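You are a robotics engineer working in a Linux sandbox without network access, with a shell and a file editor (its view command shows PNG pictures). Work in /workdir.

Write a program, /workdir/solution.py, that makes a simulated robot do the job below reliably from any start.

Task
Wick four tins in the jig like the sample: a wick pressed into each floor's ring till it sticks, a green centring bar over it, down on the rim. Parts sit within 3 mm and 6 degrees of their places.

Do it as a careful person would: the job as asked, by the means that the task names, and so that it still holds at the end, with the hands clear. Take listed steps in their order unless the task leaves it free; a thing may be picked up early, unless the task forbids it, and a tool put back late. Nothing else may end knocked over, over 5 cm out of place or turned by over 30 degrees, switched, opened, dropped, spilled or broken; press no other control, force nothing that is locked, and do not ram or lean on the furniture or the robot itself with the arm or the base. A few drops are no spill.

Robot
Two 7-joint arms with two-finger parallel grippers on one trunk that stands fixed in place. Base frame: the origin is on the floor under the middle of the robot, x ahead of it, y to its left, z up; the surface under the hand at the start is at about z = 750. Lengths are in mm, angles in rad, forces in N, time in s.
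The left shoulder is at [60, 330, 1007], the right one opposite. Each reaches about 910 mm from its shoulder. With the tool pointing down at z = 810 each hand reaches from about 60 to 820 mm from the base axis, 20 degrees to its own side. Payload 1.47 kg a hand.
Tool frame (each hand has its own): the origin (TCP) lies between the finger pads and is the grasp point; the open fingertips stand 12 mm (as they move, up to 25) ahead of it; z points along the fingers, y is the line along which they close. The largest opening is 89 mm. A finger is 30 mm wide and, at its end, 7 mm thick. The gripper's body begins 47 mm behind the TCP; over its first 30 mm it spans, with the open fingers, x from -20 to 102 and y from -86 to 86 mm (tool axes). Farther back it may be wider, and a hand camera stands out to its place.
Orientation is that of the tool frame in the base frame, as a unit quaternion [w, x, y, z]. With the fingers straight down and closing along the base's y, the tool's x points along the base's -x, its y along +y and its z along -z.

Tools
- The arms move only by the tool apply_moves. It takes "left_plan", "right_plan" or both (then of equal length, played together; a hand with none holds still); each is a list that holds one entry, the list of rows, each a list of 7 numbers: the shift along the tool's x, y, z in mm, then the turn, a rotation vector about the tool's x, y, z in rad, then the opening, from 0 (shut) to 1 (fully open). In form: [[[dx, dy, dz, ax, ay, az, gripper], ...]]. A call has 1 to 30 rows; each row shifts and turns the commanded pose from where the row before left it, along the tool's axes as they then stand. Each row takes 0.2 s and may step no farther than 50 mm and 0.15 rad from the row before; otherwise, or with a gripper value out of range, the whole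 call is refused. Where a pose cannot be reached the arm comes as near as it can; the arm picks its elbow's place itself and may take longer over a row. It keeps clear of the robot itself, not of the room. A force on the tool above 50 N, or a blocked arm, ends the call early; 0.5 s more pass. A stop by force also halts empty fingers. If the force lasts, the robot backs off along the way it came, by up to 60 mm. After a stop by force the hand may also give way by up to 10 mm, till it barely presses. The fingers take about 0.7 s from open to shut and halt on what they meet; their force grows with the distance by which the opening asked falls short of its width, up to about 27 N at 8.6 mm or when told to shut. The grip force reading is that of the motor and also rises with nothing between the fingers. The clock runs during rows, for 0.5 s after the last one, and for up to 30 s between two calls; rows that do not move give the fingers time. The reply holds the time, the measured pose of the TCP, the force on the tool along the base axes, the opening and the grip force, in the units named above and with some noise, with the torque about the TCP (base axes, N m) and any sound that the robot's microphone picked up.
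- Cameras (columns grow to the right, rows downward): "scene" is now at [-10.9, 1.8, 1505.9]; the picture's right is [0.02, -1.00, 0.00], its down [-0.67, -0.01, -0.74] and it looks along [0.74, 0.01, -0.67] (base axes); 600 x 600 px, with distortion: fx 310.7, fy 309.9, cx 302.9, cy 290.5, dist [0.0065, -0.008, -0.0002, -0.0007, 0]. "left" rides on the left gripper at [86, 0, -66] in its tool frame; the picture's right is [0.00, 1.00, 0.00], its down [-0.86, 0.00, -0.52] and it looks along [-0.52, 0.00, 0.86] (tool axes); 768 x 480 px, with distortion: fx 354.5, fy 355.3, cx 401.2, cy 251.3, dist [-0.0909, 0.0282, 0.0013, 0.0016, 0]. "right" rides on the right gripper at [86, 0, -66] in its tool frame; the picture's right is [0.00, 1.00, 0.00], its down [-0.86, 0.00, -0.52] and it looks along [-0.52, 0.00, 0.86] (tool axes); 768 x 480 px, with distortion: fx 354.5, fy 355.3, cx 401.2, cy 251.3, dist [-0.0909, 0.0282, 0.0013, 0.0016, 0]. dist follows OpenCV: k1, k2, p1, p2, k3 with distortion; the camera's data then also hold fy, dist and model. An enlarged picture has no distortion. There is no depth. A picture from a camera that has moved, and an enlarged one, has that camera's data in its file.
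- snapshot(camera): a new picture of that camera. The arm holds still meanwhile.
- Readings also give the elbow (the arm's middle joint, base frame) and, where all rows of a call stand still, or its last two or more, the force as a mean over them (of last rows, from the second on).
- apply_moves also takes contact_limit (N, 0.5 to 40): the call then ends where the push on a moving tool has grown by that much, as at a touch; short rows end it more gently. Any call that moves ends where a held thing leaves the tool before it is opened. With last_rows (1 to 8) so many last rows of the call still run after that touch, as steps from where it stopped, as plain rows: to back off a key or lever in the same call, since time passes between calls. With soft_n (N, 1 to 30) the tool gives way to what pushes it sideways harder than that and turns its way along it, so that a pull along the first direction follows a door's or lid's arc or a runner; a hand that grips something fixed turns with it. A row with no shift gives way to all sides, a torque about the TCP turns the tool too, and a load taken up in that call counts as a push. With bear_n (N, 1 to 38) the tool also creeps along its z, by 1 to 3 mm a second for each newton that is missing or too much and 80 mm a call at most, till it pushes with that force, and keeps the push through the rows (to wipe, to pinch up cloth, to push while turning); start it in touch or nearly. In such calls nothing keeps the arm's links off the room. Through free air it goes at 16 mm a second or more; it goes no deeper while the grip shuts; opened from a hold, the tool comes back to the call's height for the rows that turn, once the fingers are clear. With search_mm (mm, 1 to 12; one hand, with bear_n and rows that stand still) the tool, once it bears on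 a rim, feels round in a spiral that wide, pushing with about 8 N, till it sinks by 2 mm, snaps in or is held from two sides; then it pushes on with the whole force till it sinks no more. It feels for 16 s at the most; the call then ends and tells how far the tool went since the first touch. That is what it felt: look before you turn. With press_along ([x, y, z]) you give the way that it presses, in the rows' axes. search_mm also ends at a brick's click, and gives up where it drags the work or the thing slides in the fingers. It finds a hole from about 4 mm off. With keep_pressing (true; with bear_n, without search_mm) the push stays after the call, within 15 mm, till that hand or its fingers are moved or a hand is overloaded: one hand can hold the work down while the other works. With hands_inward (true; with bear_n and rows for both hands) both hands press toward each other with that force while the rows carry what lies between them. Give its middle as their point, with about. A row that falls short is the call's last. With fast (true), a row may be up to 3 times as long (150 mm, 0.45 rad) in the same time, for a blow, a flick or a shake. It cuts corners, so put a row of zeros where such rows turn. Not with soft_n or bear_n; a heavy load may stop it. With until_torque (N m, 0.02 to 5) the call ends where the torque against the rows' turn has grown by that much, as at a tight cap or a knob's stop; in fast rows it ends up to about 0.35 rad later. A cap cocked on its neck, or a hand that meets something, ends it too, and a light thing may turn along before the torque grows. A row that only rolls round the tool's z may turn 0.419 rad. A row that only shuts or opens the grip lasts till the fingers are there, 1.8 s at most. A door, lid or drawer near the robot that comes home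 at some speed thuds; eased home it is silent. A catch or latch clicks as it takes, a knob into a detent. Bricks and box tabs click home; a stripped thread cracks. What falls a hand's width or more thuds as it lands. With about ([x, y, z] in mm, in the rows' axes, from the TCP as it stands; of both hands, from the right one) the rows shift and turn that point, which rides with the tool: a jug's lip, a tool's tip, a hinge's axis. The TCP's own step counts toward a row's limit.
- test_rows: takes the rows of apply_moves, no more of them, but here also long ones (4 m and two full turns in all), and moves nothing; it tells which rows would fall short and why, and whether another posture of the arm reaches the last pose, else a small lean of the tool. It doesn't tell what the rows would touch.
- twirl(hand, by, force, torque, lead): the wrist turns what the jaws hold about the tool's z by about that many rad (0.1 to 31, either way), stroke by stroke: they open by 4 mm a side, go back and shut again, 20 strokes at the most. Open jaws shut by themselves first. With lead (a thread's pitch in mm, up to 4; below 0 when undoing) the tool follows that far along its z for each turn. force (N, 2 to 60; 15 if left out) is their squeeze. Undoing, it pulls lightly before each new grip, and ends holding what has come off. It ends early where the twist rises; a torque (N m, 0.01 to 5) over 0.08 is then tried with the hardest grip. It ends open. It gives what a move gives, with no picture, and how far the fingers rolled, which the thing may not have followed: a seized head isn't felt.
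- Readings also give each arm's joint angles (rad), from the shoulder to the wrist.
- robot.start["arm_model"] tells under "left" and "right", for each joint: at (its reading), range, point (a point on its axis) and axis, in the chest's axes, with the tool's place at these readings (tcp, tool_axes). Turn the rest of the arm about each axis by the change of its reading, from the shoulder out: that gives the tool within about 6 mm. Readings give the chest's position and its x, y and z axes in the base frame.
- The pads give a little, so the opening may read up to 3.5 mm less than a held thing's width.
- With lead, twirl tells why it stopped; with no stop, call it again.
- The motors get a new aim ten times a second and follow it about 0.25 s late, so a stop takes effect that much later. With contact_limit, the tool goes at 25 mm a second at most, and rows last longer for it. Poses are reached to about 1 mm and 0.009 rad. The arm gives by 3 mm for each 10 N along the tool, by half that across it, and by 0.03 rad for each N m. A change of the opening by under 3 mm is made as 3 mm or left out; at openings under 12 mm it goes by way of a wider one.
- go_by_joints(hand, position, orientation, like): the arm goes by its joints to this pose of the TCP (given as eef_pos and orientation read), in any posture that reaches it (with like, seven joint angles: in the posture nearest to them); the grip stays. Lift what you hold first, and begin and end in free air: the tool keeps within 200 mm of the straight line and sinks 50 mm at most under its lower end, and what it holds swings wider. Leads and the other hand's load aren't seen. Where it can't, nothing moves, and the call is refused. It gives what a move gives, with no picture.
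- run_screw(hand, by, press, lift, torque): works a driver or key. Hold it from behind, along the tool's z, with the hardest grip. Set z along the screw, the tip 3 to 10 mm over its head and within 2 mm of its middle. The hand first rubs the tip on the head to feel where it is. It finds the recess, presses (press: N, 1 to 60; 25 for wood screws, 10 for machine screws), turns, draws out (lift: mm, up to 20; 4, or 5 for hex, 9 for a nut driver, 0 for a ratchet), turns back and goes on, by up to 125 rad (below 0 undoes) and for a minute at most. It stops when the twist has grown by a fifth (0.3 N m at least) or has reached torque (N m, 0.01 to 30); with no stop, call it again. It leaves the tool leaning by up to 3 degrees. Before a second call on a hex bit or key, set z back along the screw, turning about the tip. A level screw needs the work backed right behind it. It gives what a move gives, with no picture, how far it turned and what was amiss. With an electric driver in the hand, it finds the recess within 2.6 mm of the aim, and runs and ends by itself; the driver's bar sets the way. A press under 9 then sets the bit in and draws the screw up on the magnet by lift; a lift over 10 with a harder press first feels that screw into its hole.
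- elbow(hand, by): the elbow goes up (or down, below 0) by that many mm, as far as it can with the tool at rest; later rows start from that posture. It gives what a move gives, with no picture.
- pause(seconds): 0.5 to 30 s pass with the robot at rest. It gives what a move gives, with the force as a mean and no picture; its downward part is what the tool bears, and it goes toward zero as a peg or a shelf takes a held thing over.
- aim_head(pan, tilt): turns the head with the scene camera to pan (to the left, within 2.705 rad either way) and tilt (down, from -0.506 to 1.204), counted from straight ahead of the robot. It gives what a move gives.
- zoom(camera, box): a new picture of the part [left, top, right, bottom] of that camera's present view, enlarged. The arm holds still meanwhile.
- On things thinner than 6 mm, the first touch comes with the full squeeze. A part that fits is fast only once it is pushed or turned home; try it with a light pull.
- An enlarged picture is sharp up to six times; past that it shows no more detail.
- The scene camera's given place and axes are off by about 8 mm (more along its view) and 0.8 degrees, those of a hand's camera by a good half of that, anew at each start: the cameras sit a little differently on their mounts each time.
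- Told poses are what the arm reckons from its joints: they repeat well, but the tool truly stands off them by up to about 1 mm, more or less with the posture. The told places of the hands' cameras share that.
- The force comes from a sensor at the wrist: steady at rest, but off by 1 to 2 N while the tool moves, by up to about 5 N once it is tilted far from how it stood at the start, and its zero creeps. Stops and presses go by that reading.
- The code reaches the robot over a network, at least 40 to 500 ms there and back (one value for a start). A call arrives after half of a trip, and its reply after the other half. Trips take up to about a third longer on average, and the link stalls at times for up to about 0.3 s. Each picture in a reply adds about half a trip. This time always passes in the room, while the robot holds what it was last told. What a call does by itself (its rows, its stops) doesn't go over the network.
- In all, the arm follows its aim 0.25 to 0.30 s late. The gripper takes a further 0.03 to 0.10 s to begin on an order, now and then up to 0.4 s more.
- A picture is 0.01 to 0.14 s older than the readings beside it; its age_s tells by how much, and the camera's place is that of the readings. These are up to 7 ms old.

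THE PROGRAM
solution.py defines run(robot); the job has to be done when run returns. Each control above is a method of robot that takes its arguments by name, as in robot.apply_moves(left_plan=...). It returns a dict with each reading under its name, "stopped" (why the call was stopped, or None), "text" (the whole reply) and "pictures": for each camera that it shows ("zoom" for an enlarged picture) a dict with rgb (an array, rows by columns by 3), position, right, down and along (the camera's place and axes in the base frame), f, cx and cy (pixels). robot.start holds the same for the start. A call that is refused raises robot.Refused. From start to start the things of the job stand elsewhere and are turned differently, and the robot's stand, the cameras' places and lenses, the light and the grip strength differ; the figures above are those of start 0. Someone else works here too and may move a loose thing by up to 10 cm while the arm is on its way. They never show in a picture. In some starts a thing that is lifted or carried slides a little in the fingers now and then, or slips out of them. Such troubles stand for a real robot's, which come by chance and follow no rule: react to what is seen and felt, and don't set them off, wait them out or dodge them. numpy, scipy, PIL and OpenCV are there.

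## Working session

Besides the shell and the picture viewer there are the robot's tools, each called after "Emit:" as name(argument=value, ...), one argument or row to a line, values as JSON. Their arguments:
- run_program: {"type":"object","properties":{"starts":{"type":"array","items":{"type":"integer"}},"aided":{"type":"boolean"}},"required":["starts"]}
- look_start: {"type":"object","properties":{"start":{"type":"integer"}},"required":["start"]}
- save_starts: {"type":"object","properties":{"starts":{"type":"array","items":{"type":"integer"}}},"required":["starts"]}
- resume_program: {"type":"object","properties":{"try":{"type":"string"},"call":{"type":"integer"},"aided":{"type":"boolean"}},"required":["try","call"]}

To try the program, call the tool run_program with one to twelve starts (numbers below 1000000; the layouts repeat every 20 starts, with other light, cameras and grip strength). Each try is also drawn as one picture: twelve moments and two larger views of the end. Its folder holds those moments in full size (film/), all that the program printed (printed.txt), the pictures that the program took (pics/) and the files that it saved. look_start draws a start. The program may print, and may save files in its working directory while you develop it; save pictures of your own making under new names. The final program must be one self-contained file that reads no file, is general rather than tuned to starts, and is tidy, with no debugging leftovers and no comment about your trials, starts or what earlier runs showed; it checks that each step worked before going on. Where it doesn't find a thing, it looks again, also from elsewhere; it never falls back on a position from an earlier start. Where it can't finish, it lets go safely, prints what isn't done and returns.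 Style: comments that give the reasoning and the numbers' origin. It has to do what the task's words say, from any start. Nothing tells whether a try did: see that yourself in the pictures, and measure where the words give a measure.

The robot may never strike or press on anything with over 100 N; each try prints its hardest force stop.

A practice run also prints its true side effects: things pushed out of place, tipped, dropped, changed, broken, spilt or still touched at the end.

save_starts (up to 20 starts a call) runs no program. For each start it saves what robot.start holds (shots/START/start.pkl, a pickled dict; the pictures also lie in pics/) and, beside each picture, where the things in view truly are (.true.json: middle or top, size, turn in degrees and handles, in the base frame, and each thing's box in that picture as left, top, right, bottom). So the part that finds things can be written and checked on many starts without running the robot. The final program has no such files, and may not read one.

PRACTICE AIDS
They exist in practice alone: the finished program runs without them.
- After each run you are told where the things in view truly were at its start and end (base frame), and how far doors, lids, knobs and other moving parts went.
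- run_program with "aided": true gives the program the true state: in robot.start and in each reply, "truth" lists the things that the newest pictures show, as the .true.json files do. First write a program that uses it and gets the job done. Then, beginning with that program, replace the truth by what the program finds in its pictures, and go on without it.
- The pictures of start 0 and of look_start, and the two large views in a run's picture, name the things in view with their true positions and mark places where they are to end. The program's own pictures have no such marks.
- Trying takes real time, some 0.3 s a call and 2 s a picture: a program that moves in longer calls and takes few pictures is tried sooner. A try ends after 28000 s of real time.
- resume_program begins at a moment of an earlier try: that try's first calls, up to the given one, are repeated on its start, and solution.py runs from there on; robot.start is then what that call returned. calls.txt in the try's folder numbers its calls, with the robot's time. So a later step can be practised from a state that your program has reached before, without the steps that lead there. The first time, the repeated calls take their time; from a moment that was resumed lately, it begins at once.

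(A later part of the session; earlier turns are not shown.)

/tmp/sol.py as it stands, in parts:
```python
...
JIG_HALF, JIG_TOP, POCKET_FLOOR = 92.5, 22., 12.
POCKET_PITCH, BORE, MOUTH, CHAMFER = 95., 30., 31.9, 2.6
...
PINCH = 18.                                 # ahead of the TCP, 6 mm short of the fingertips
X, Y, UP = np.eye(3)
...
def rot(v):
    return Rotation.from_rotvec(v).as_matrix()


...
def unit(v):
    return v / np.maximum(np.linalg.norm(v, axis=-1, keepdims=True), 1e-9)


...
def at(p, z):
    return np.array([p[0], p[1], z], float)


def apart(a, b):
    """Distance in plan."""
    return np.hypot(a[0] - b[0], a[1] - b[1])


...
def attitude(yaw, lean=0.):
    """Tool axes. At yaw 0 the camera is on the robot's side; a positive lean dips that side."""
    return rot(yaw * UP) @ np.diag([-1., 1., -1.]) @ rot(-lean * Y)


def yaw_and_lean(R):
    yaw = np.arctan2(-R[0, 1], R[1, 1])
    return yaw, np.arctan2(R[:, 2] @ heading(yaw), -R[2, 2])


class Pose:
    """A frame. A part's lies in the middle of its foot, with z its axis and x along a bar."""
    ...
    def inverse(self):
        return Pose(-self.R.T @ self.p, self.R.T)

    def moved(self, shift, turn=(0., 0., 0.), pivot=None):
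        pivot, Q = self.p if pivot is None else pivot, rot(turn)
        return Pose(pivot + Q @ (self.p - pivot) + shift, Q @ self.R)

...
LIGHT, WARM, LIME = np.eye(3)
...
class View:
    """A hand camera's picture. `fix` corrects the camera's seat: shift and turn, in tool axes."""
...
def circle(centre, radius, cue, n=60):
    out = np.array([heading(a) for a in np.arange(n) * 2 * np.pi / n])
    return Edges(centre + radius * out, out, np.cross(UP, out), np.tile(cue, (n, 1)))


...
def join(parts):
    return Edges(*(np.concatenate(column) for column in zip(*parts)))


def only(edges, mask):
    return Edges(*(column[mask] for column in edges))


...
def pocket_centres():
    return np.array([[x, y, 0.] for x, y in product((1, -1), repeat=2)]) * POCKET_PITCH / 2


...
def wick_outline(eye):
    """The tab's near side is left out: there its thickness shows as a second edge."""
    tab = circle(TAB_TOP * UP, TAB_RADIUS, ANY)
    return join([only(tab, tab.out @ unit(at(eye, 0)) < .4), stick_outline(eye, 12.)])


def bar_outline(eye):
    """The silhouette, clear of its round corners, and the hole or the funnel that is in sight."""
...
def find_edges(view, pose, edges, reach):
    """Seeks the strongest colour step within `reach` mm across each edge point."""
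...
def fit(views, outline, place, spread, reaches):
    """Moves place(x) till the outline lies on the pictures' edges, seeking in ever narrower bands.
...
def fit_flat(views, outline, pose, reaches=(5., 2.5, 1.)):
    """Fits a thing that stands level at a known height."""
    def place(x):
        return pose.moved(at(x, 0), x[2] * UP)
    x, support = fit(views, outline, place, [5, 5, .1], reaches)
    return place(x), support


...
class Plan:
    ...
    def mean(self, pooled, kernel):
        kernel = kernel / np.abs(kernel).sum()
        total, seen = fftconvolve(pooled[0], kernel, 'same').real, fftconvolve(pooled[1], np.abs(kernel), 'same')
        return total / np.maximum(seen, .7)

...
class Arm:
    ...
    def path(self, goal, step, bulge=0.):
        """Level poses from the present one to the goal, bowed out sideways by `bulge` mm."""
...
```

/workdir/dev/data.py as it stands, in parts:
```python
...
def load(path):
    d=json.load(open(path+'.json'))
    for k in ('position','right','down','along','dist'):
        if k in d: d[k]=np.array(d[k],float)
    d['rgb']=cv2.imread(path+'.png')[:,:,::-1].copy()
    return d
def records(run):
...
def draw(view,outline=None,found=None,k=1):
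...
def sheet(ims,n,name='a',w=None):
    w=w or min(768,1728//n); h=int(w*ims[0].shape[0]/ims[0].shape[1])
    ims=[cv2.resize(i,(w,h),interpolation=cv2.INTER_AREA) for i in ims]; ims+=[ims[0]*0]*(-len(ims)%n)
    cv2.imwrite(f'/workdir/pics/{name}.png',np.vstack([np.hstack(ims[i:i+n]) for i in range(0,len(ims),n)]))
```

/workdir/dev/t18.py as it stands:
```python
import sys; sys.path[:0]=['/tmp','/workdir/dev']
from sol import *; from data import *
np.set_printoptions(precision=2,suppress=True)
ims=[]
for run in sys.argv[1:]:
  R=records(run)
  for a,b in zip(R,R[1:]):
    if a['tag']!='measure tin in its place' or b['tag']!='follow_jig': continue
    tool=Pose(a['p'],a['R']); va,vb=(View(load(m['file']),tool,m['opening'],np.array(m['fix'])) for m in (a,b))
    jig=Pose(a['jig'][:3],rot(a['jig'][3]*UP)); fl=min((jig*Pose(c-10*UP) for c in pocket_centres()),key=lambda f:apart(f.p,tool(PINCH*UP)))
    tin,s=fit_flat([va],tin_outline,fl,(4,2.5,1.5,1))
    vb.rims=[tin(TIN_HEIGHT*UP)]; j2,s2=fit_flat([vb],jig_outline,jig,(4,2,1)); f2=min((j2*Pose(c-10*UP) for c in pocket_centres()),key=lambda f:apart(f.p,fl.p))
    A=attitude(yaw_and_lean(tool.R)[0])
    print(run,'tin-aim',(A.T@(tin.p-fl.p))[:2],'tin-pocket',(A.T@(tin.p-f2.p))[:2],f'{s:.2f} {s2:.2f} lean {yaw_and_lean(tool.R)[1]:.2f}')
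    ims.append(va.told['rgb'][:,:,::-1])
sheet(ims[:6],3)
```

View /workdir/pics/a.png

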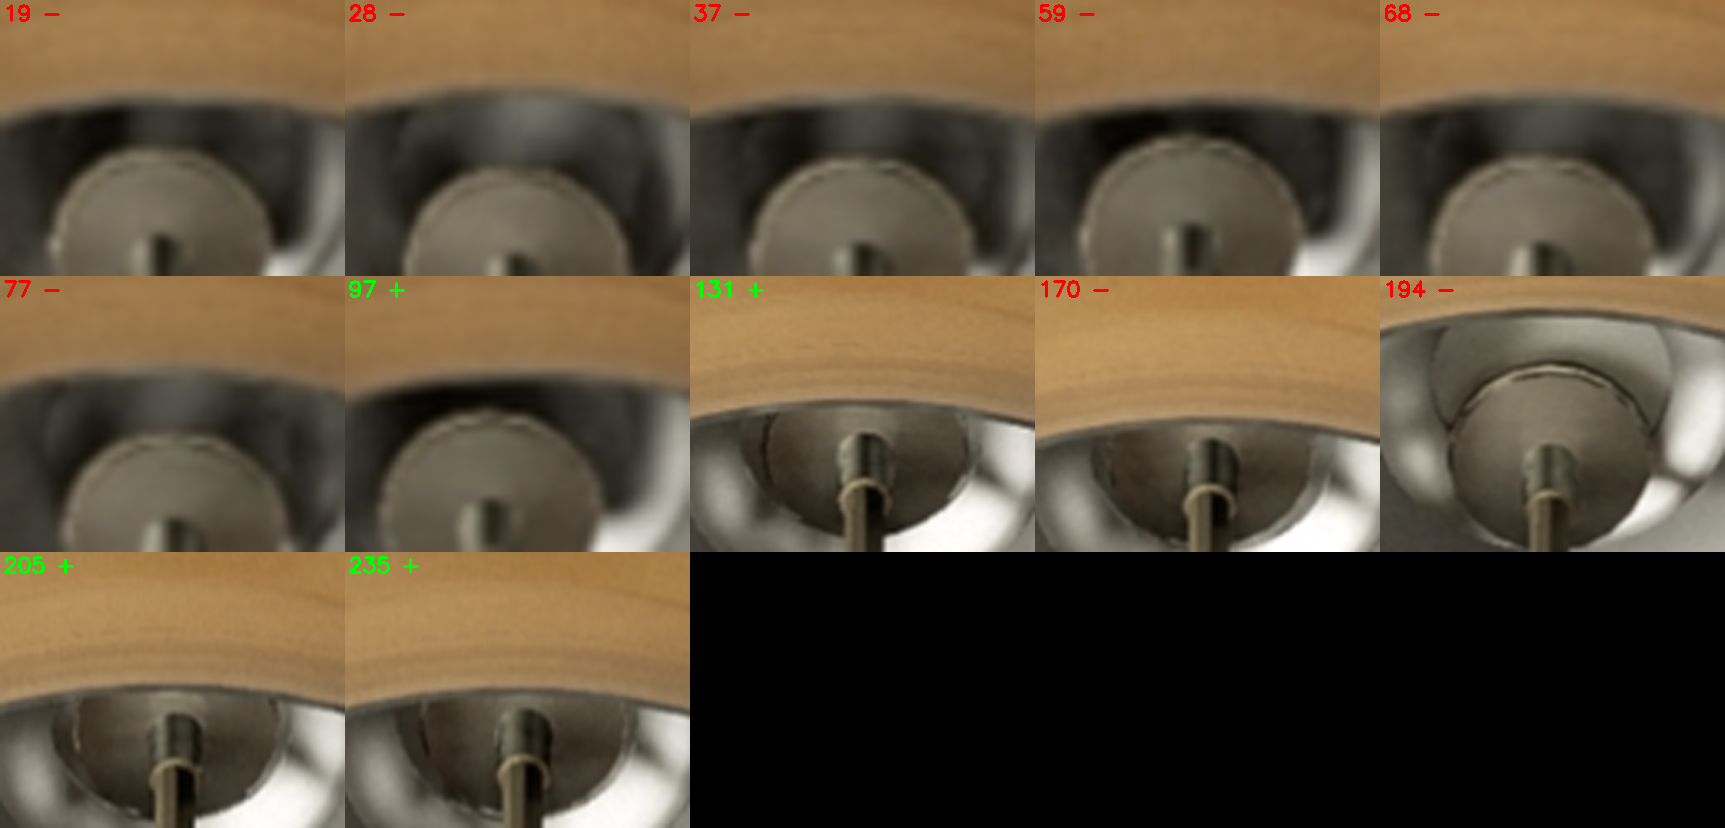

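```bash
cd /workdir; sed -i "s/ or b\['tag'\]!='follow_jig'//" dev/t18.py; python dev/t18.py 048_start3 048_start9 049_start8 047_start3 047_start8 045_start1 045_start7
```

```text
048_start3 tin-aim [ 0.51 -0.11] tin-pocket [-0.04  1.1 ] 0.96 0.82 lean 0.01
048_start3 tin-aim [-0.36  0.53] tin-pocket [-0.4   0.76] 1.00 0.70 lean 0.00
048_start3 tin-aim [ 0.12 -0.12] tin-pocket [-0.96 -0.01] 0.93 0.56 lean -0.00
048_start3 tin-aim [0.   0.67] tin-pocket [-1.26  0.22] 1.00 0.45 lean -0.01
048_start9 tin-aim [-0.67  0.4 ] tin-pocket [-0.55  0.27] 0.89 0.80 lean 0.01
048_start9 tin-aim [ 0.15 -0.52] tin-pocket [ 0.02 -0.55] 0.87 0.68 lean -0.00
048_start9 tin-aim [-1.44 -0.13] tin-pocket [-1.09  0.13] 0.91 0.49 lean 0.30
048_start9 tin-aim [ 0.73 -1.26] tin-pocket [-0.33 -1.44] 0.97 0.39 lean -0.00
048_start9 tin-aim [-0.4   0.07] tin-pocket [-0.86  0.91] 0.94 0.38 lean 0.00
048_start9 tin-aim [-0.25 -0.02] tin-pocket [-0.91 -0.02] 0.89 0.40 lean 0.00
049_start8 tin-aim [-0.02 -0.35] tin-pocket [0.48 0.33] 1.00 0.78 lean -0.00
049_start8 tin-aim [-0.1  -0.17] tin-pocket [ 0.02 -0.48] 1.00 0.71 lean -0.00
049_start8 tin-aim [-0.17 -0.2 ] tin-pocket [-0.9   0.22] 0.90 0.53 lean -0.01
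049_start8 tin-aim [0.11 0.12] tin-pocket [0.26 0.12] 0.99 0.48 lean -0.00
049_start8 tin-aim [ 0.25 -0.33] tin-pocket [ 0.27 -0.03] 0.99 0.49 lean -0.01
049_start8 tin-aim [-0.14 -0.59] tin-pocket [-0.6  -0.55] 0.97 0.49 lean -0.00
049_start8 tin-aim [ 0.16 -0.35] tin-pocket [-0.06 -0.39] 0.99 0.49 lean -0.01
049_start8 tin-aim [ 0.31 -0.04] tin-pocket [0.3  0.03] 0.99 0.49 lean -0.00
049_start8 tin-aim [ 0.4 -0.1] tin-pocket [-0.04 -0.43] 0.99 0.46 lean -0.01
049_start8 tin-aim [-0.12  0.06] tin-pocket [-0.65 -0.89] 0.98 0.42 lean -0.00
049_start8 tin-aim [ 0.23 -0.28] tin-pocket [-0.59 -0.78] 0.98 0.43 lean -0.00
049_start8 tin-aim [ 0.68 -0.52] tin-pocket [-0.54 -0.24] 0.88 0.46 lean 0.01
049_start8 tin-aim [-0.66  0.09] tin-pocket [-0.89 -0.14] 0.97 0.46 lean 0.00
049_start8 tin-aim [-0.15 -0.55] tin-pocket [-0.68 -0.65] 0.98 0.46 lean 0.00
047_start3 tin-aim [0.41 0.31] tin-pocket [0.46 0.54] 0.98 0.81 lean 0.00
047_start3 tin-aim [-1.13  0.77] tin-pocket [-1.1  -0.15] 1.00 0.70 lean 0.00
047_start3 tin-aim [0.84 0.34] tin-pocket [-0.07  0.93] 0.98 0.55 lean -0.01
047_start3 tin-aim [0.   0.39] tin-pocket [-0.48 -0.42] 0.97 0.44 lean 0.00
047_start3 tin-aim [-0.63 -0.19] tin-pocket [-0.67  0.43] 0.98 0.44 lean 0.00
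047_start3 tin-aim [0.29 0.61] tin-pocket [ 0.42 -0.55] 0.92 0.46 lean 0.00
047_start3 tin-aim [-0.23  0.67] tin-pocket [-0.61 -0.57] 0.98 0.42 lean 0.00
047_start3 tin-aim [0.12 0.31] tin-pocket [-0.23  0.05] 0.97 0.41 lean -0.00
047_start3 tin-aim [0.39 0.63] tin-pocket [-1.07  1.38] 0.93 0.46 lean 0.00
047_start3 tin-aim [-0.09  0.61] tin-pocket [-0.78 -0.71] 0.91 0.45 lean -0.00
047_start3 tin-aim [-0.79  1.43] tin-pocket [-0.38  0.7 ] 0.97 0.40 lean -0.00
047_start3 tin-aim [-0.35  1.03] tin-pocket [-0.89  0.45] 0.94 0.41 lean 0.00
047_start8 tin-aim [-0.17 -0.9 ] tin-pocket [0.23 0.21] 1.00 0.79 lean -0.00
047_start8 tin-aim [-0.42  0.13] tin-pocket [-0.03 -0.34] 1.00 0.72 lean 0.00
047_start8 tin-aim [-0.8  -0.03] tin-pocket [-1.76  0.34] 0.91 0.57 lean -0.01
047_start8 tin-aim [-0.14 -0.17] tin-pocket [-0.4  -0.28] 0.99 0.48 lean -0.00
047_start8 tin-aim [ 0.09 -0.08] tin-pocket [ 0.16 -0.28] 0.98 0.50 lean -0.00
047_start8 tin-aim [ 0.46 -0.06] tin-pocket [0.42 0.11] 0.98 0.49 lean -0.00
047_start8 tin-aim [-0.21 -0.68] tin-pocket [-0.62 -1.06] 0.96 0.43 lean -0.00
047_start8 tin-aim [ 0.18 -0.16] tin-pocket [-0.9  -0.28] 0.99 0.40 lean -0.00
047_start8 tin-aim [ 0.26 -0.21] tin-pocket [-1.17  0.35] 0.88 0.43 lean 0.00
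047_start8 tin-aim [ 0.26 -0.02] tin-pocket [0.12 0.19] 0.88 0.46 lean -0.00
047_start8 tin-aim [-0.68 -0.03] tin-pocket [-0.76  0.05] 0.97 0.46 lean 0.00
047_start8 tin-aim [ 0.75 -0.07] tin-pocket [-0.43 -0.33] 0.97 0.42 lean -0.00
045_start1 tin-aim [-0.3 -0. ] tin-pocket [-0.7   0.29] 1.00 0.84 lean 0.00
045_start1 tin-aim [-1.   -0.36] tin-pocket [-0.84 -0.17] 1.00 0.76 lean 0.00
045_start1 tin-aim [-0.13  0.43] tin-pocket [-0.25  0.45] 0.97 0.58 lean -0.00
045_start1 tin-aim [0.09 0.  ] tin-pocket [-0.27  0.19] 1.00 0.50 lean 0.00
045_start7 tin-aim [0.52 0.26] tin-pocket [0.47 0.12] 0.98 0.83 lean -0.01
045_start7 tin-aim [-0.04  0.28] tin-pocket [0.03 0.63] 1.00 0.74 lean 0.00
045_start7 tin-aim [ 0.31 -0.09] tin-pocket [ 0.13 -0.17] 0.89 0.59 lean 0.01
045_start7 tin-aim [-0.69  0.08] tin-pocket [-0.77  0.37] 0.99 0.45 lean 0.01
```

View /workdir/pics/a.png

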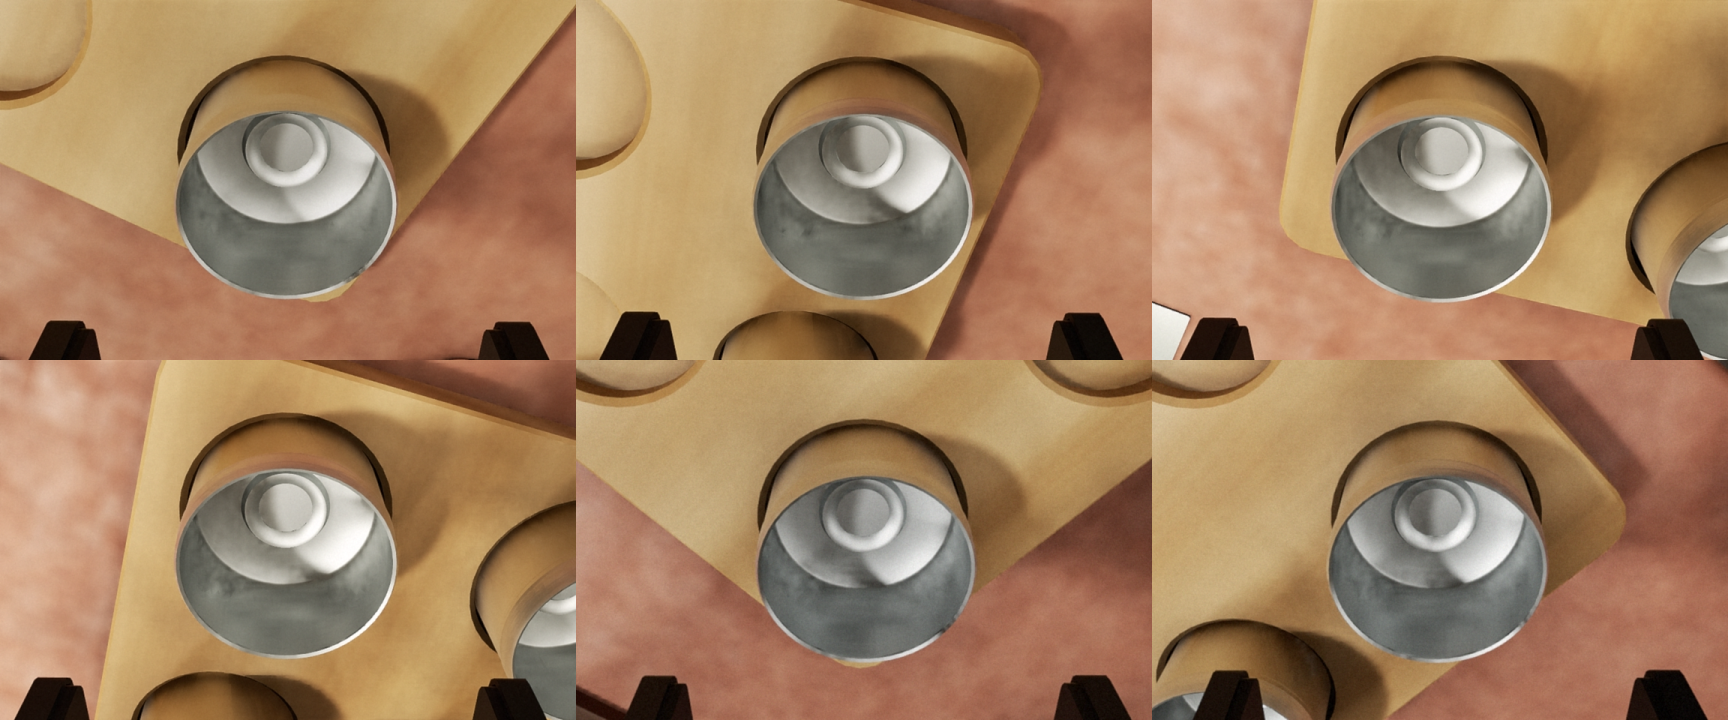

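```bash
cd /workdir; cat > dev/t18.py <<'E'
import sys; sys.path[:0]=['/tmp','/workdir/dev']
from sol import *; from data import *
np.set_printoptions(precision=2,suppress=True)
def mouth_outline(eye):
    m=circle((JIG_TOP-POCKET_FLOOR)*UP,MOUTH,LIGHT,120)
    return only(m,m.out@unit(at(eye,0))>.1)
def both(v,fl):
    tin,s=fit_flat([v],tin_outline,fl,(4,2.5,1.5,1)); f2,s2=fit_flat([v],mouth_outline,tin,(2.,1.2,.7))
    return tin,s,f2,s2
if __name__=='__main__':
 D=[]
 for run in sys.argv[1:]:
  for a in records(run):
    if a['tag']!='measure tin in its place': continue
    tool=Pose(a['p'],a['R']); v=View(load(a['file']),tool,a['opening'],np.array(a['fix']))
    jig=Pose(a['jig'][:3],rot(a['jig'][3]*UP)); fl=min((jig*Pose(c-10*UP) for c in pocket_centres()),key=lambda f:apart(f.p,tool(PINCH*UP)))
    tin,s,f2,s2=both(v,fl)
    A=attitude(yaw_and_lean(tool.R)[0]); D.append([*(A.T@(tin.p-f2.p))[:2],*(A.T@(f2.p-fl.p))[:2],s2])
  print(run,' '.join(f'({d[0]:.1f},{d[1]:.1f})' for d in D[-12:]),'| pocket-est',np.mean(D,0)[2:],np.std(D,0)[2:4],'minsup',np.min(D,0)[4]); D=[]
E
python dev/t18.py 048_start3 048_start9 049_start8 047_start3 047_start8 045_start1 045_start7 045_start3 042_start0 042_start15
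```

```text
048_start3 (0.3,0.9) (-0.2,0.5) (-0.9,0.2) (-0.3,0.1) | pocket-est [ 0.35 -0.16  1.  ] [0.42 0.61] minsup 1.0
048_start9 (-0.3,0.3) (0.4,-0.2) (-0.7,0.4) (0.3,-0.8) (0.2,-0.2) (0.4,-0.1) | pocket-est [-0.37 -0.12  1.  ] [0.37 0.31] minsup 1.0
049_start8 (-0.4,-0.1) (0.8,-0.4) (0.8,-0.2) (-0.1,-0.6) (0.6,-0.5) (0.8,-0.2) (0.5,-0.6) (0.4,-0.5) (0.5,-0.5) (0.1,-0.7) (0.0,-0.4) (0.3,-0.8) | pocket-est [-0.32  0.21  1.  ] [0.38 0.32] minsup 1.0
047_start3 (0.5,0.7) (-0.3,-0.2) (-0.3,1.1) (-0.2,0.0) (0.2,0.9) (0.7,-0.5) (0.8,0.0) (0.8,0.3) (-0.3,1.0) (0.4,-0.7) (0.8,0.5) (0.6,0.7) | pocket-est [-0.4   0.27  1.  ] [0.75 0.74] minsup 1.0
047_start8 (0.6,0.0) (0.0,-0.8) (-1.2,0.0) (0.3,-0.7) (0.6,-0.3) (0.9,-0.0) (0.3,-0.7) (0.0,-0.0) (-0.5,-0.1) (0.8,-0.2) (-0.0,-0.4) (0.6,-0.5) | pocket-est [-0.25  0.13  1.  ] [0.46 0.43] minsup 1.0
045_start1 (-0.6,0.4) (-0.2,-0.3) (0.2,0.3) (0.6,0.1) | pocket-est [-0.3  -0.11  1.  ] [0.41 0.2 ] minsup 1.0
045_start7 (0.8,0.1) (0.4,0.5) (0.6,-0.2) (-0.0,-0.0) | pocket-est [-0.44  0.04  1.  ] [0.14 0.13] minsup 1.0
045_start3 (0.2,0.9) (0.8,0.1) (-1.2,0.9) (0.4,-0.7) | pocket-est [-0.11  0.05  1.  ] [0.66 0.45] minsup 1.0
042_start0 (0.5,-0.5) (-0.7,0.1) (0.2,-0.3) (0.4,-0.9) (0.5,-0.6) (-0.2,-0.6) | pocket-est [-0.38  0.25  1.  ] [0.29 0.3 ] minsup 1.0
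042_start15 (0.9,0.2) (1.0,-0.2) (0.9,-0.4) (1.1,-0.1) (0.1,-0.4) (1.0,-0.1) (-0.0,0.9) | pocket-est [-0.2  -0.06  1.  ] [0.3  0.32] minsup 1.0
```

```bash
cd /workdir; cat > dev/t19.py <<'E'
from t18 import *
rows=[]
for run in sys.argv[1:]:
  ms=[m for m in records(run) if m['tag'].startswith('rim_height')]; out=''
  for a,b in zip(ms[::2],ms[1::2]):
    tool=Pose(a['p'],a['R']); v=View(load(a['file']),tool,a['opening'],np.array(a['fix']))
    jig=Pose(a['jig'][:3],rot(a['jig'][3]*UP)); fl=min((jig*Pose(c-10*UP) for c in pocket_centres()),key=lambda f:apart(f.p,tool(PINCH*UP)))
    tin,s,f2,s2=both(v,fl)
    v2=View(load(b['file']),Pose(b['p'],b['R']),b['opening'],np.array(b['fix']))
    z=[fit([w],tin_outline,tin.moved,[2,2,4],(4.,2.,1.))[0][2] for w in (v,v2)]
    ok=z[1]-z[0]>1.2; A=attitude(yaw_and_lean(tool.R)[0]); d=(A.T@(tin.p-f2.p))[:2]
    if s2>.6 and np.hypot(*d)<2: rows.append([*d,ok,*(A.T@(b['p']-a['p']))[:2]])
    out+=f" {'+' if ok else '-'}({d[0]:.1f},{d[1]:.1f})"+('' if s2>.6 else '?')
  print(run,out[:400])
r=np.array(rows); n=np.hypot(r[:,0],r[:,1])
for lo,hi in((0,.4),(.4,.6),(.6,.8),(.8,1),(1,2)): k=(n>=lo)&(n<hi); print(lo,hi,int(r[k,2].sum()),'of',k.sum())
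E
cd dev; python t19.py 042_start0 042_start15 043_start8 043_start14 044_start8 044_start14 045_start1 045_start3 045_start7 047_start3 047_start8 048_start3 048_start9 049_start8 050_start3 051_start3 052_start3 053_start3
```

```text
042_start0  +(0.3,-0.7) +(-0.9,0.3) +(-0.0,-0.2) +(0.1,-0.7) +(0.2,-0.5)
042_start15  +(0.6,0.0) -(0.6,-0.0) -(0.4,-0.5) +(0.4,-0.6) +(0.6,-0.6) -(-1.1,-0.6) +(-1.2,-0.6)
043_start8  -(0.7,0.2) +(0.1,-0.8) +(-0.1,-0.9) +(-0.4,-0.5) -(-0.1,-1.0) -(-0.4,-0.9)
043_start14  +(0.3,-0.3) +(-0.4,-0.1) +(0.0,0.0) +(-0.2,-0.5) +(0.2,-0.8)
044_start8  +(-0.0,-0.8) +(-0.1,-0.9)
044_start14  +(0.5,-0.4) +(-0.0,-0.6)
045_start1  +(-0.4,-0.4) +(-0.1,0.4) +(0.2,0.0)
045_start3  +(0.5,0.0) +(-1.3,0.7) -(-0.6,-1.0)
045_start7  +(0.1,0.3) +(0.3,-0.2) +(-0.3,0.1)
047_start3  +(0.3,0.5) +(-0.1,-0.4) +(-0.5,1.0) +(-0.5,-0.3)
047_start8  +(0.2,0.2) +(-0.4,-1.0) +(-1.3,0.3) +(0.4,0.2)
048_start3  -(0.0,0.9) -(0.2,0.7) -(0.2,0.7) +(-0.4,0.4) +(-1.2,0.2) +(-0.6,0.1) -(-0.4,1.1) -(-0.3,1.0) -(-0.3,1.1) -(-0.5,1.0) -(0.1,0.3) -(0.2,0.3) -(0.5,0.6) -(0.5,0.6) -(-0.1,0.5) -(0.3,0.1)? -(-0.5,1.2) -(-0.2,1.1) -(-0.3,1.2) -(-0.3,0.9) -(-0.3,0.8) -(-0.5,0.6) -(-0.4,1.1) -(-0.3,0.9) -(-0.5,0.7) -(-0.7,0.6)
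048_start9  +(-0.5,0.1) -(0.4,-0.1) -(0.2,-0.3) +(-0.3,-0.5) +(-0.5,-0.4) +(-0.2,0.4)
049_start8  -(-0.0,-1.0) +(0.2,-0.9) +(-0.3,-0.7)
050_start3  -(0.1,0.9) -(-0.1,0.8) +(-0.6,-0.1)
051_start3  -(0.4,0.8) -(0.3,0.9) -(0.3,0.9) -(0.2,0.8) -(0.3,0.8) -(0.2,0.9) -(0.3,0.7) -(0.3,0.8) -(0.3,0.8) -(0.3,0.9)
052_start3  -(0.4,0.7) -(0.2,0.7) -(0.2,0.6) -(0.1,0.5) -(0.0,0.4) -(0.0,0.4) -(-0.0,0.4) -(0.4,0.7) -(0.4,0.7) -(0.4,0.6) -(0.3,0.7) -(0.3,0.6) -(0.1,0.5) -(0.3,0.7) -(0.3,0.6) -(0.0,0.9)
053_start3  -(0.5,0.8) -(0.5,0.8) -(0.6,0.7) -(0.9,0.0) -(0.7,0.4) -(0.8,0.4) -(-0.4,0.3) +(0.3,0.1)? -(0.3,0.2)? -(-0.8,0.2) +(-0.7,0.1) +(0.3,0.2)?
0 0.4 7 of 11
0.4 0.6 17 of 24
0.6 0.8 11 of 29
0.8 1 7 of 34
1 2 6 of 18
```

```bash
cd /workdir; cat > dev/t20.py <<'E'
import sys; sys.path[:0]=['/tmp','/workdir/dev']
from sol import *; from data import *
np.set_printoptions(precision=2,suppress=True)
ims=[]
for run in sys.argv[1:]:
  for a in records(run):
    if a['tag']!='check_hold' or not 15<a['opening']<20: continue
    tool=Pose(a['p'],a['R']); v=View(load(a['file']),tool,a['opening'],np.array(a['fix'])); hold=Pose(a['hold'][:3],rot(a['hold'][3:]))
    now=tool*hold; A=attitude(yaw_and_lean(tool.R)[0])
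    x0,s0=fit([v],bar_outline,lambda x:now.moved(A@x[:3],x[3]*UP),[1.5,1.5,1e-3,.01],(4,2,1,.6))
    x,s=fit([v],bar_outline,lambda x:now.moved(A@x[:3],x[3]*UP),[1.5,1.5,5,.01],(4,2,1,.6))
    x2,s2=fit([v],bar_outline,lambda x:now.moved(A@x[:3],A@x[3:]),[1.5,1.5,5,.01,.05,.01],(4,2,1,.6))
    print(run[:3],a['n'],f"lean {yaw_and_lean(tool.R)[1]:.1f}",x0[:2],f'{s0:.2f}',x[:3],f'{s:.2f}',x2[:3],(x2[3:]*1e3).round(),f'{s2:.2f}')
    v.rgb=v.told['rgb']; P=now.moved(A@x[:3],x[3]*UP); e=bar_outline(P.inverse()(v.origin)); ims.append(draw(v,[P(e.points)],find_edges(v,P,e,1.)))
sheet(ims[:1]+ims[-1:],2)
E
cd dev; python t20.py 048_start3 048_start9 045_start1 045_start3 045_start7 042_start0
```

```text
048 338 lean 0.0 [0.36 0.66] 0.52 [ 2.45  0.8  -1.98] 0.91 [ 1.66  0.8  -1.23] [  1. -14.  -0.] 0.94
048 369 lean 0.0 [-0.39  0.79] 0.92 [-0.37  0.79 -0.03] 0.92 [-0.61  0.78  0.2 ] [ 0. -4. -2.] 0.92
048 400 lean 0.0 [0.55 1.03] 0.89 [ 1.    1.03 -0.62] 0.90 [ 0.62  0.99 -0.25] [ 1. -7.  0.] 0.90
048 798 lean 0.0 [0.04 0.97] 0.97 [ 0.38  0.99 -0.47] 0.96 [ 0.1   0.98 -0.2 ] [ 1. -5. -0.] 0.96
048 917 lean 0.0 [0.24 1.18] 0.95 [0.1  1.18 0.15] 0.95 [0.05 1.17 0.2 ] [ 1. -1. -1.] 0.95
048 953 lean -0.0 [-0.87  1.5 ] 0.93 [-0.81  1.5  -0.07] 0.93 [-0.63  1.49 -0.23] [ 1.  3. -1.] 0.92
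048 601 lean 0.0 [0.19 1.24] 0.76 [0.11 1.26 0.09] 0.77 [-0.3  1.3  0.5] [ 1. -7. -1.] 0.71
048 633 lean -0.1 [0.34 1.06] 0.83 [ 0.38  1.05 -0.06] 0.83 [0.03 1.05 0.37] [ 1. -8. -0.] 0.83
048 664 lean -0.0 [-0.19  0.22] 0.79 [ 0.07  0.15 -0.38] 0.74 [-0.36  0.21  0.05] [ 0. -8.  1.] 0.78
048 695 lean -0.6 [0.88 0.69] 0.72 [0.88 0.69 0.04] 0.72 [ 1.01  0.69 -0.36] [ 0. 17.  2.] 0.73
045 179 lean -0.0 [-0.55  0.84] 0.82 [-0.07  0.87 -0.62] 0.91 [-0.56  0.85 -0.27] [  1. -10.  -2.] 0.91
045 266 lean -0.0 [0.72 1.07] 0.90 [0.16 1.04 0.53] 0.90 [-0.32  1.03  0.92] [  1. -10.  -2.] 0.90
045 381 lean -0.0 [-0.5   0.97] 0.94 [-0.17  1.01 -0.42] 0.97 [-0.53  0.98 -0.13] [ 1. -6.  0.] 0.97
045 469 lean 0.0 [-0.62  0.64] 0.83 [ 0.15  0.68 -1.09] 0.85 [-0.42  0.67 -0.59] [  1. -10.  -1.] 0.95
045 185 lean 0.0 [0.58 0.66] 0.96 [ 0.71  0.67 -0.15] 0.96 [0.29 0.65 0.24] [ 0. -7.  0.] 0.96
045 269 lean 0.0 [-0.7   0.55] 0.87 [-0.37  0.4  -0.41] 0.80 [-0.45  0.41 -0.34] [ 0. -1. -0.] 0.82
045 380 lean 0.0 [0.05 0.83] 0.96 [ 0.18  0.84 -0.14] 0.96 [-0.13  0.81  0.14] [ 1. -5. -0.] 0.97
045 478 lean -0.0 [-0.7   0.67] 0.87 [-0.4   0.62 -0.35] 0.87 [-0.45  0.6  -0.31] [ 0. -1.  0.] 0.87
045 253 lean 0.0 [-0.44  0.4 ] 0.98 [-0.24  0.36 -0.26] 0.98 [-0.59  0.4   0.07] [ 0. -6. -1.] 0.98
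045 341 lean 0.0 [-0.63  0.33] 0.81 [-0.18  0.25 -0.58] 0.92 [-0.52  0.28 -0.27] [-0. -6.  0.] 0.92
045 429 lean 0.0 [-0.45  0.2 ] 1.00 [-0.25  0.2  -0.24] 1.00 [-0.4   0.2  -0.09] [ 0. -3.  0.] 1.00
045 517 lean 0.0 [-0.09  0.42] 0.90 [ 0.14  0.29 -0.31] 0.89 [-0.25  0.38  0.05] [ 0. -6. -1.] 0.91
042 317 lean 0.0 [-1.68  0.56] 0.98 [-1.48  0.56 -0.18] 0.97 [-1.17  0.48 -0.5 ] [ 0.  5. -1.] 0.86
042 338 lean 0.0 [-0.12  0.48] 0.93 [-0.25  0.49  0.13] 0.93 [-0.44  0.52  0.33] [ 0. -3. -0.] 0.91
042 358 lean 0.0 [-0.26  1.25] 0.85 [-0.15  1.21 -0.14] 0.85 [-0.53  1.25  0.2 ] [ 1. -7.  1.] 0.87
042 379 lean -0.5 [-0.01  0.57] 0.76 [ 0.03  0.57 -0.14] 0.78 [ 0.36  0.64 -0.68] [0. 1. 2.] 0.76
```

View /workdir/pics/a.png

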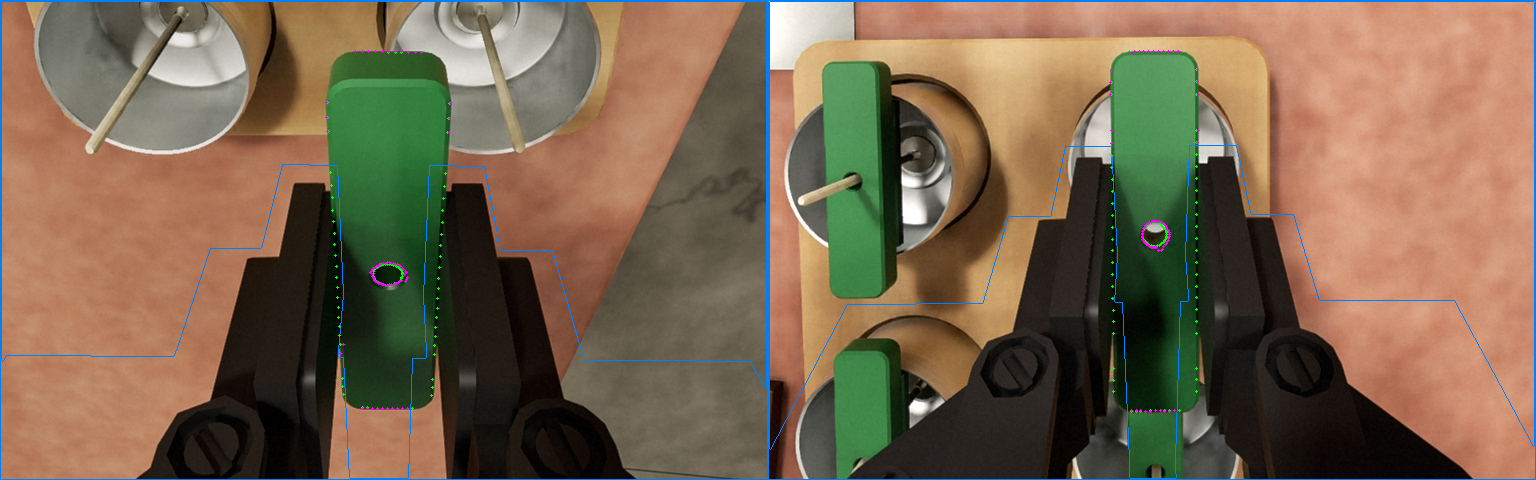

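```bash
cd /workdir; cat > dev/t21.py <<'E'
import sys; sys.path[:0]=['/tmp','/workdir/dev']
from sol import *; from data import *
np.set_printoptions(precision=2,suppress=True)
ims=[]
for run in sys.argv[1:]:
  Z=[];out=''
  for a in records(run):
    tool=Pose(a['p'],a['R']); A=attitude(yaw_and_lean(tool.R)[0])
    if a['tag']=='measure tin in its place':
        v=View(load(a['file']),tool,a['opening'],np.array(a['fix']))
        jig=Pose(a['jig'][:3],rot(a['jig'][3]*UP)); fl=min((jig*Pose(c-10*UP) for c in pocket_centres()),key=lambda f:apart(f.p,tool(PINCH*UP)))
        Z.append(fit([v],tin_outline,fl.moved,[2,2,4],(4.,2.,1.,.6))[0][2])
    if a['tag']!='check_hold' or a['opening']>8: continue
    v=View(load(a['file']),tool,a['opening'],np.array(a['fix'])); hold=Pose(a['hold'][:3],rot(a['hold'][3:]))
    now=tool*hold
    x0,s0=fit([v],wick_outline,lambda x:now.moved(A@x[:3]),[1.5,1.5,1e-3],(4,2,1,.6))
    x,s=fit([v],wick_outline,lambda x:now.moved(A@x[:3]),[1.5,1.5,5],(4,2,1,.6))
    out+=f"\n   {a['n']} lean {yaw_and_lean(tool.R)[1]:.1f} {x0[:2]} {s0:.2f} {x} {s:.2f}"
    v.rgb=v.told['rgb']; P=now.moved(A@x[:3]); e=wick_outline(P.inverse()(v.origin))
    if run=='048_start9': ims.append(draw(v,[P(e.points)],find_edges(v,P,e,1.)))
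  print(run,'rim z',np.mean(Z).round(2),np.std(Z).round(2),out)
sheet(ims[:6],3)
E
cd dev; python t21.py 048_start9 048_start3 045_start1 045_start7 042_start15 049_start8
```

```text
048_start9 rim z -0.73 0.14 
   201 lean 0.1 [-0.6   0.66] 0.79 [-0.01  0.64 -0.79] 0.83
   228 lean 0.1 [0.35 0.16] 0.90 [-0.24  0.15 -1.75] 0.48
   284 lean -0.0 [ 0.6  -0.19] 0.84 [ 0.33 -0.17  0.38] 0.84
   331 lean 0.2 [-1.06  0.11] 0.69 [-0.21  0.05 -1.03] 0.72
   472 lean 0.3 [0.5  0.08] 0.76 [0.26 0.09 0.24] 0.75
048_start3 rim z -0.27 0.13 
   203 lean 0.0 [0.59 0.71] 0.84 [0.23 0.7  0.51] 0.84
   254 lean -0.0 [0.53 0.77] 0.90 [0.15 0.79 0.53] 0.88
   280 lean -0.0 [-0.19  0.82] 0.86 [-0.25  0.82  0.08] 0.86
   305 lean 0.1 [-0.36  0.62] 0.87 [ 0.05  0.61 -0.49] 0.87
045_start1 rim z -0.38 0.12 
   163 lean -0.0 [0.17 0.16] 0.87 [0.09 0.16 0.11] 0.85
   242 lean -0.0 [-0.69  0.4 ] 0.87 [-0.08  0.45 -0.79] 0.85
   357 lean -0.0 [0.64 0.3 ] 0.83 [0.32 0.29 0.42] 0.81
   442 lean -0.0 [-0.11 -0.12] 0.74 [ 0.29 -0.1  -0.53] 0.77
045_start7 rim z -0.23 0.25 
   236 lean 0.0 [0.36 1.11] 0.85 [-0.54  0.95 -4.8 ] 0.34
   316 lean -0.0 [0.31 0.36] 0.84 [0.15 0.35 0.22] 0.82
   402 lean -0.0 [-0.13  1.27] 0.68 [ 0.19  1.27 -0.44] 0.68
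   487 lean -0.0 [-0.06  0.58] 0.72 [ 0.31  0.6  -0.5 ] 0.74
042_start15 rim z -0.23 0.18 
   200 lean 0.0 [-0.99 -0.34] 0.77 [ 0.1  -0.35 -1.42] 0.82
   224 lean 0.0 [-0.16 -0.07] 0.10 [-0.52 -0.19 -4.83] 0.29
   359 lean -0.0 [ 0.2  -0.27] 0.70 [ 0.25 -0.27 -0.08] 0.70
   411 lean 0.1 [-0.28  0.14] 0.93 [ 0.06  0.14 -0.42] 0.93
   438 lean 0.1 [-1.91  0.19] 0.77 [-0.21  0.21 -1.96] 0.82
049_start8 rim z 0.11 0.16 
   162 lean -0.0 [-1.17 -0.  ] 0.73 [ 0.1  -0.12 -1.82] 0.73
   409 lean -0.0 [-1.37 -0.8 ] 0.80 [-0.08 -0.89 -1.85] 0.85
   598 lean -0.0 [-1.21 -0.45] 0.90 [-0.43 -0.53 -1.11] 0.93
   637 lean -0.0 [-0.11 -0.98] 0.88 [ 0.16 -1.   -0.38] 0.88
```

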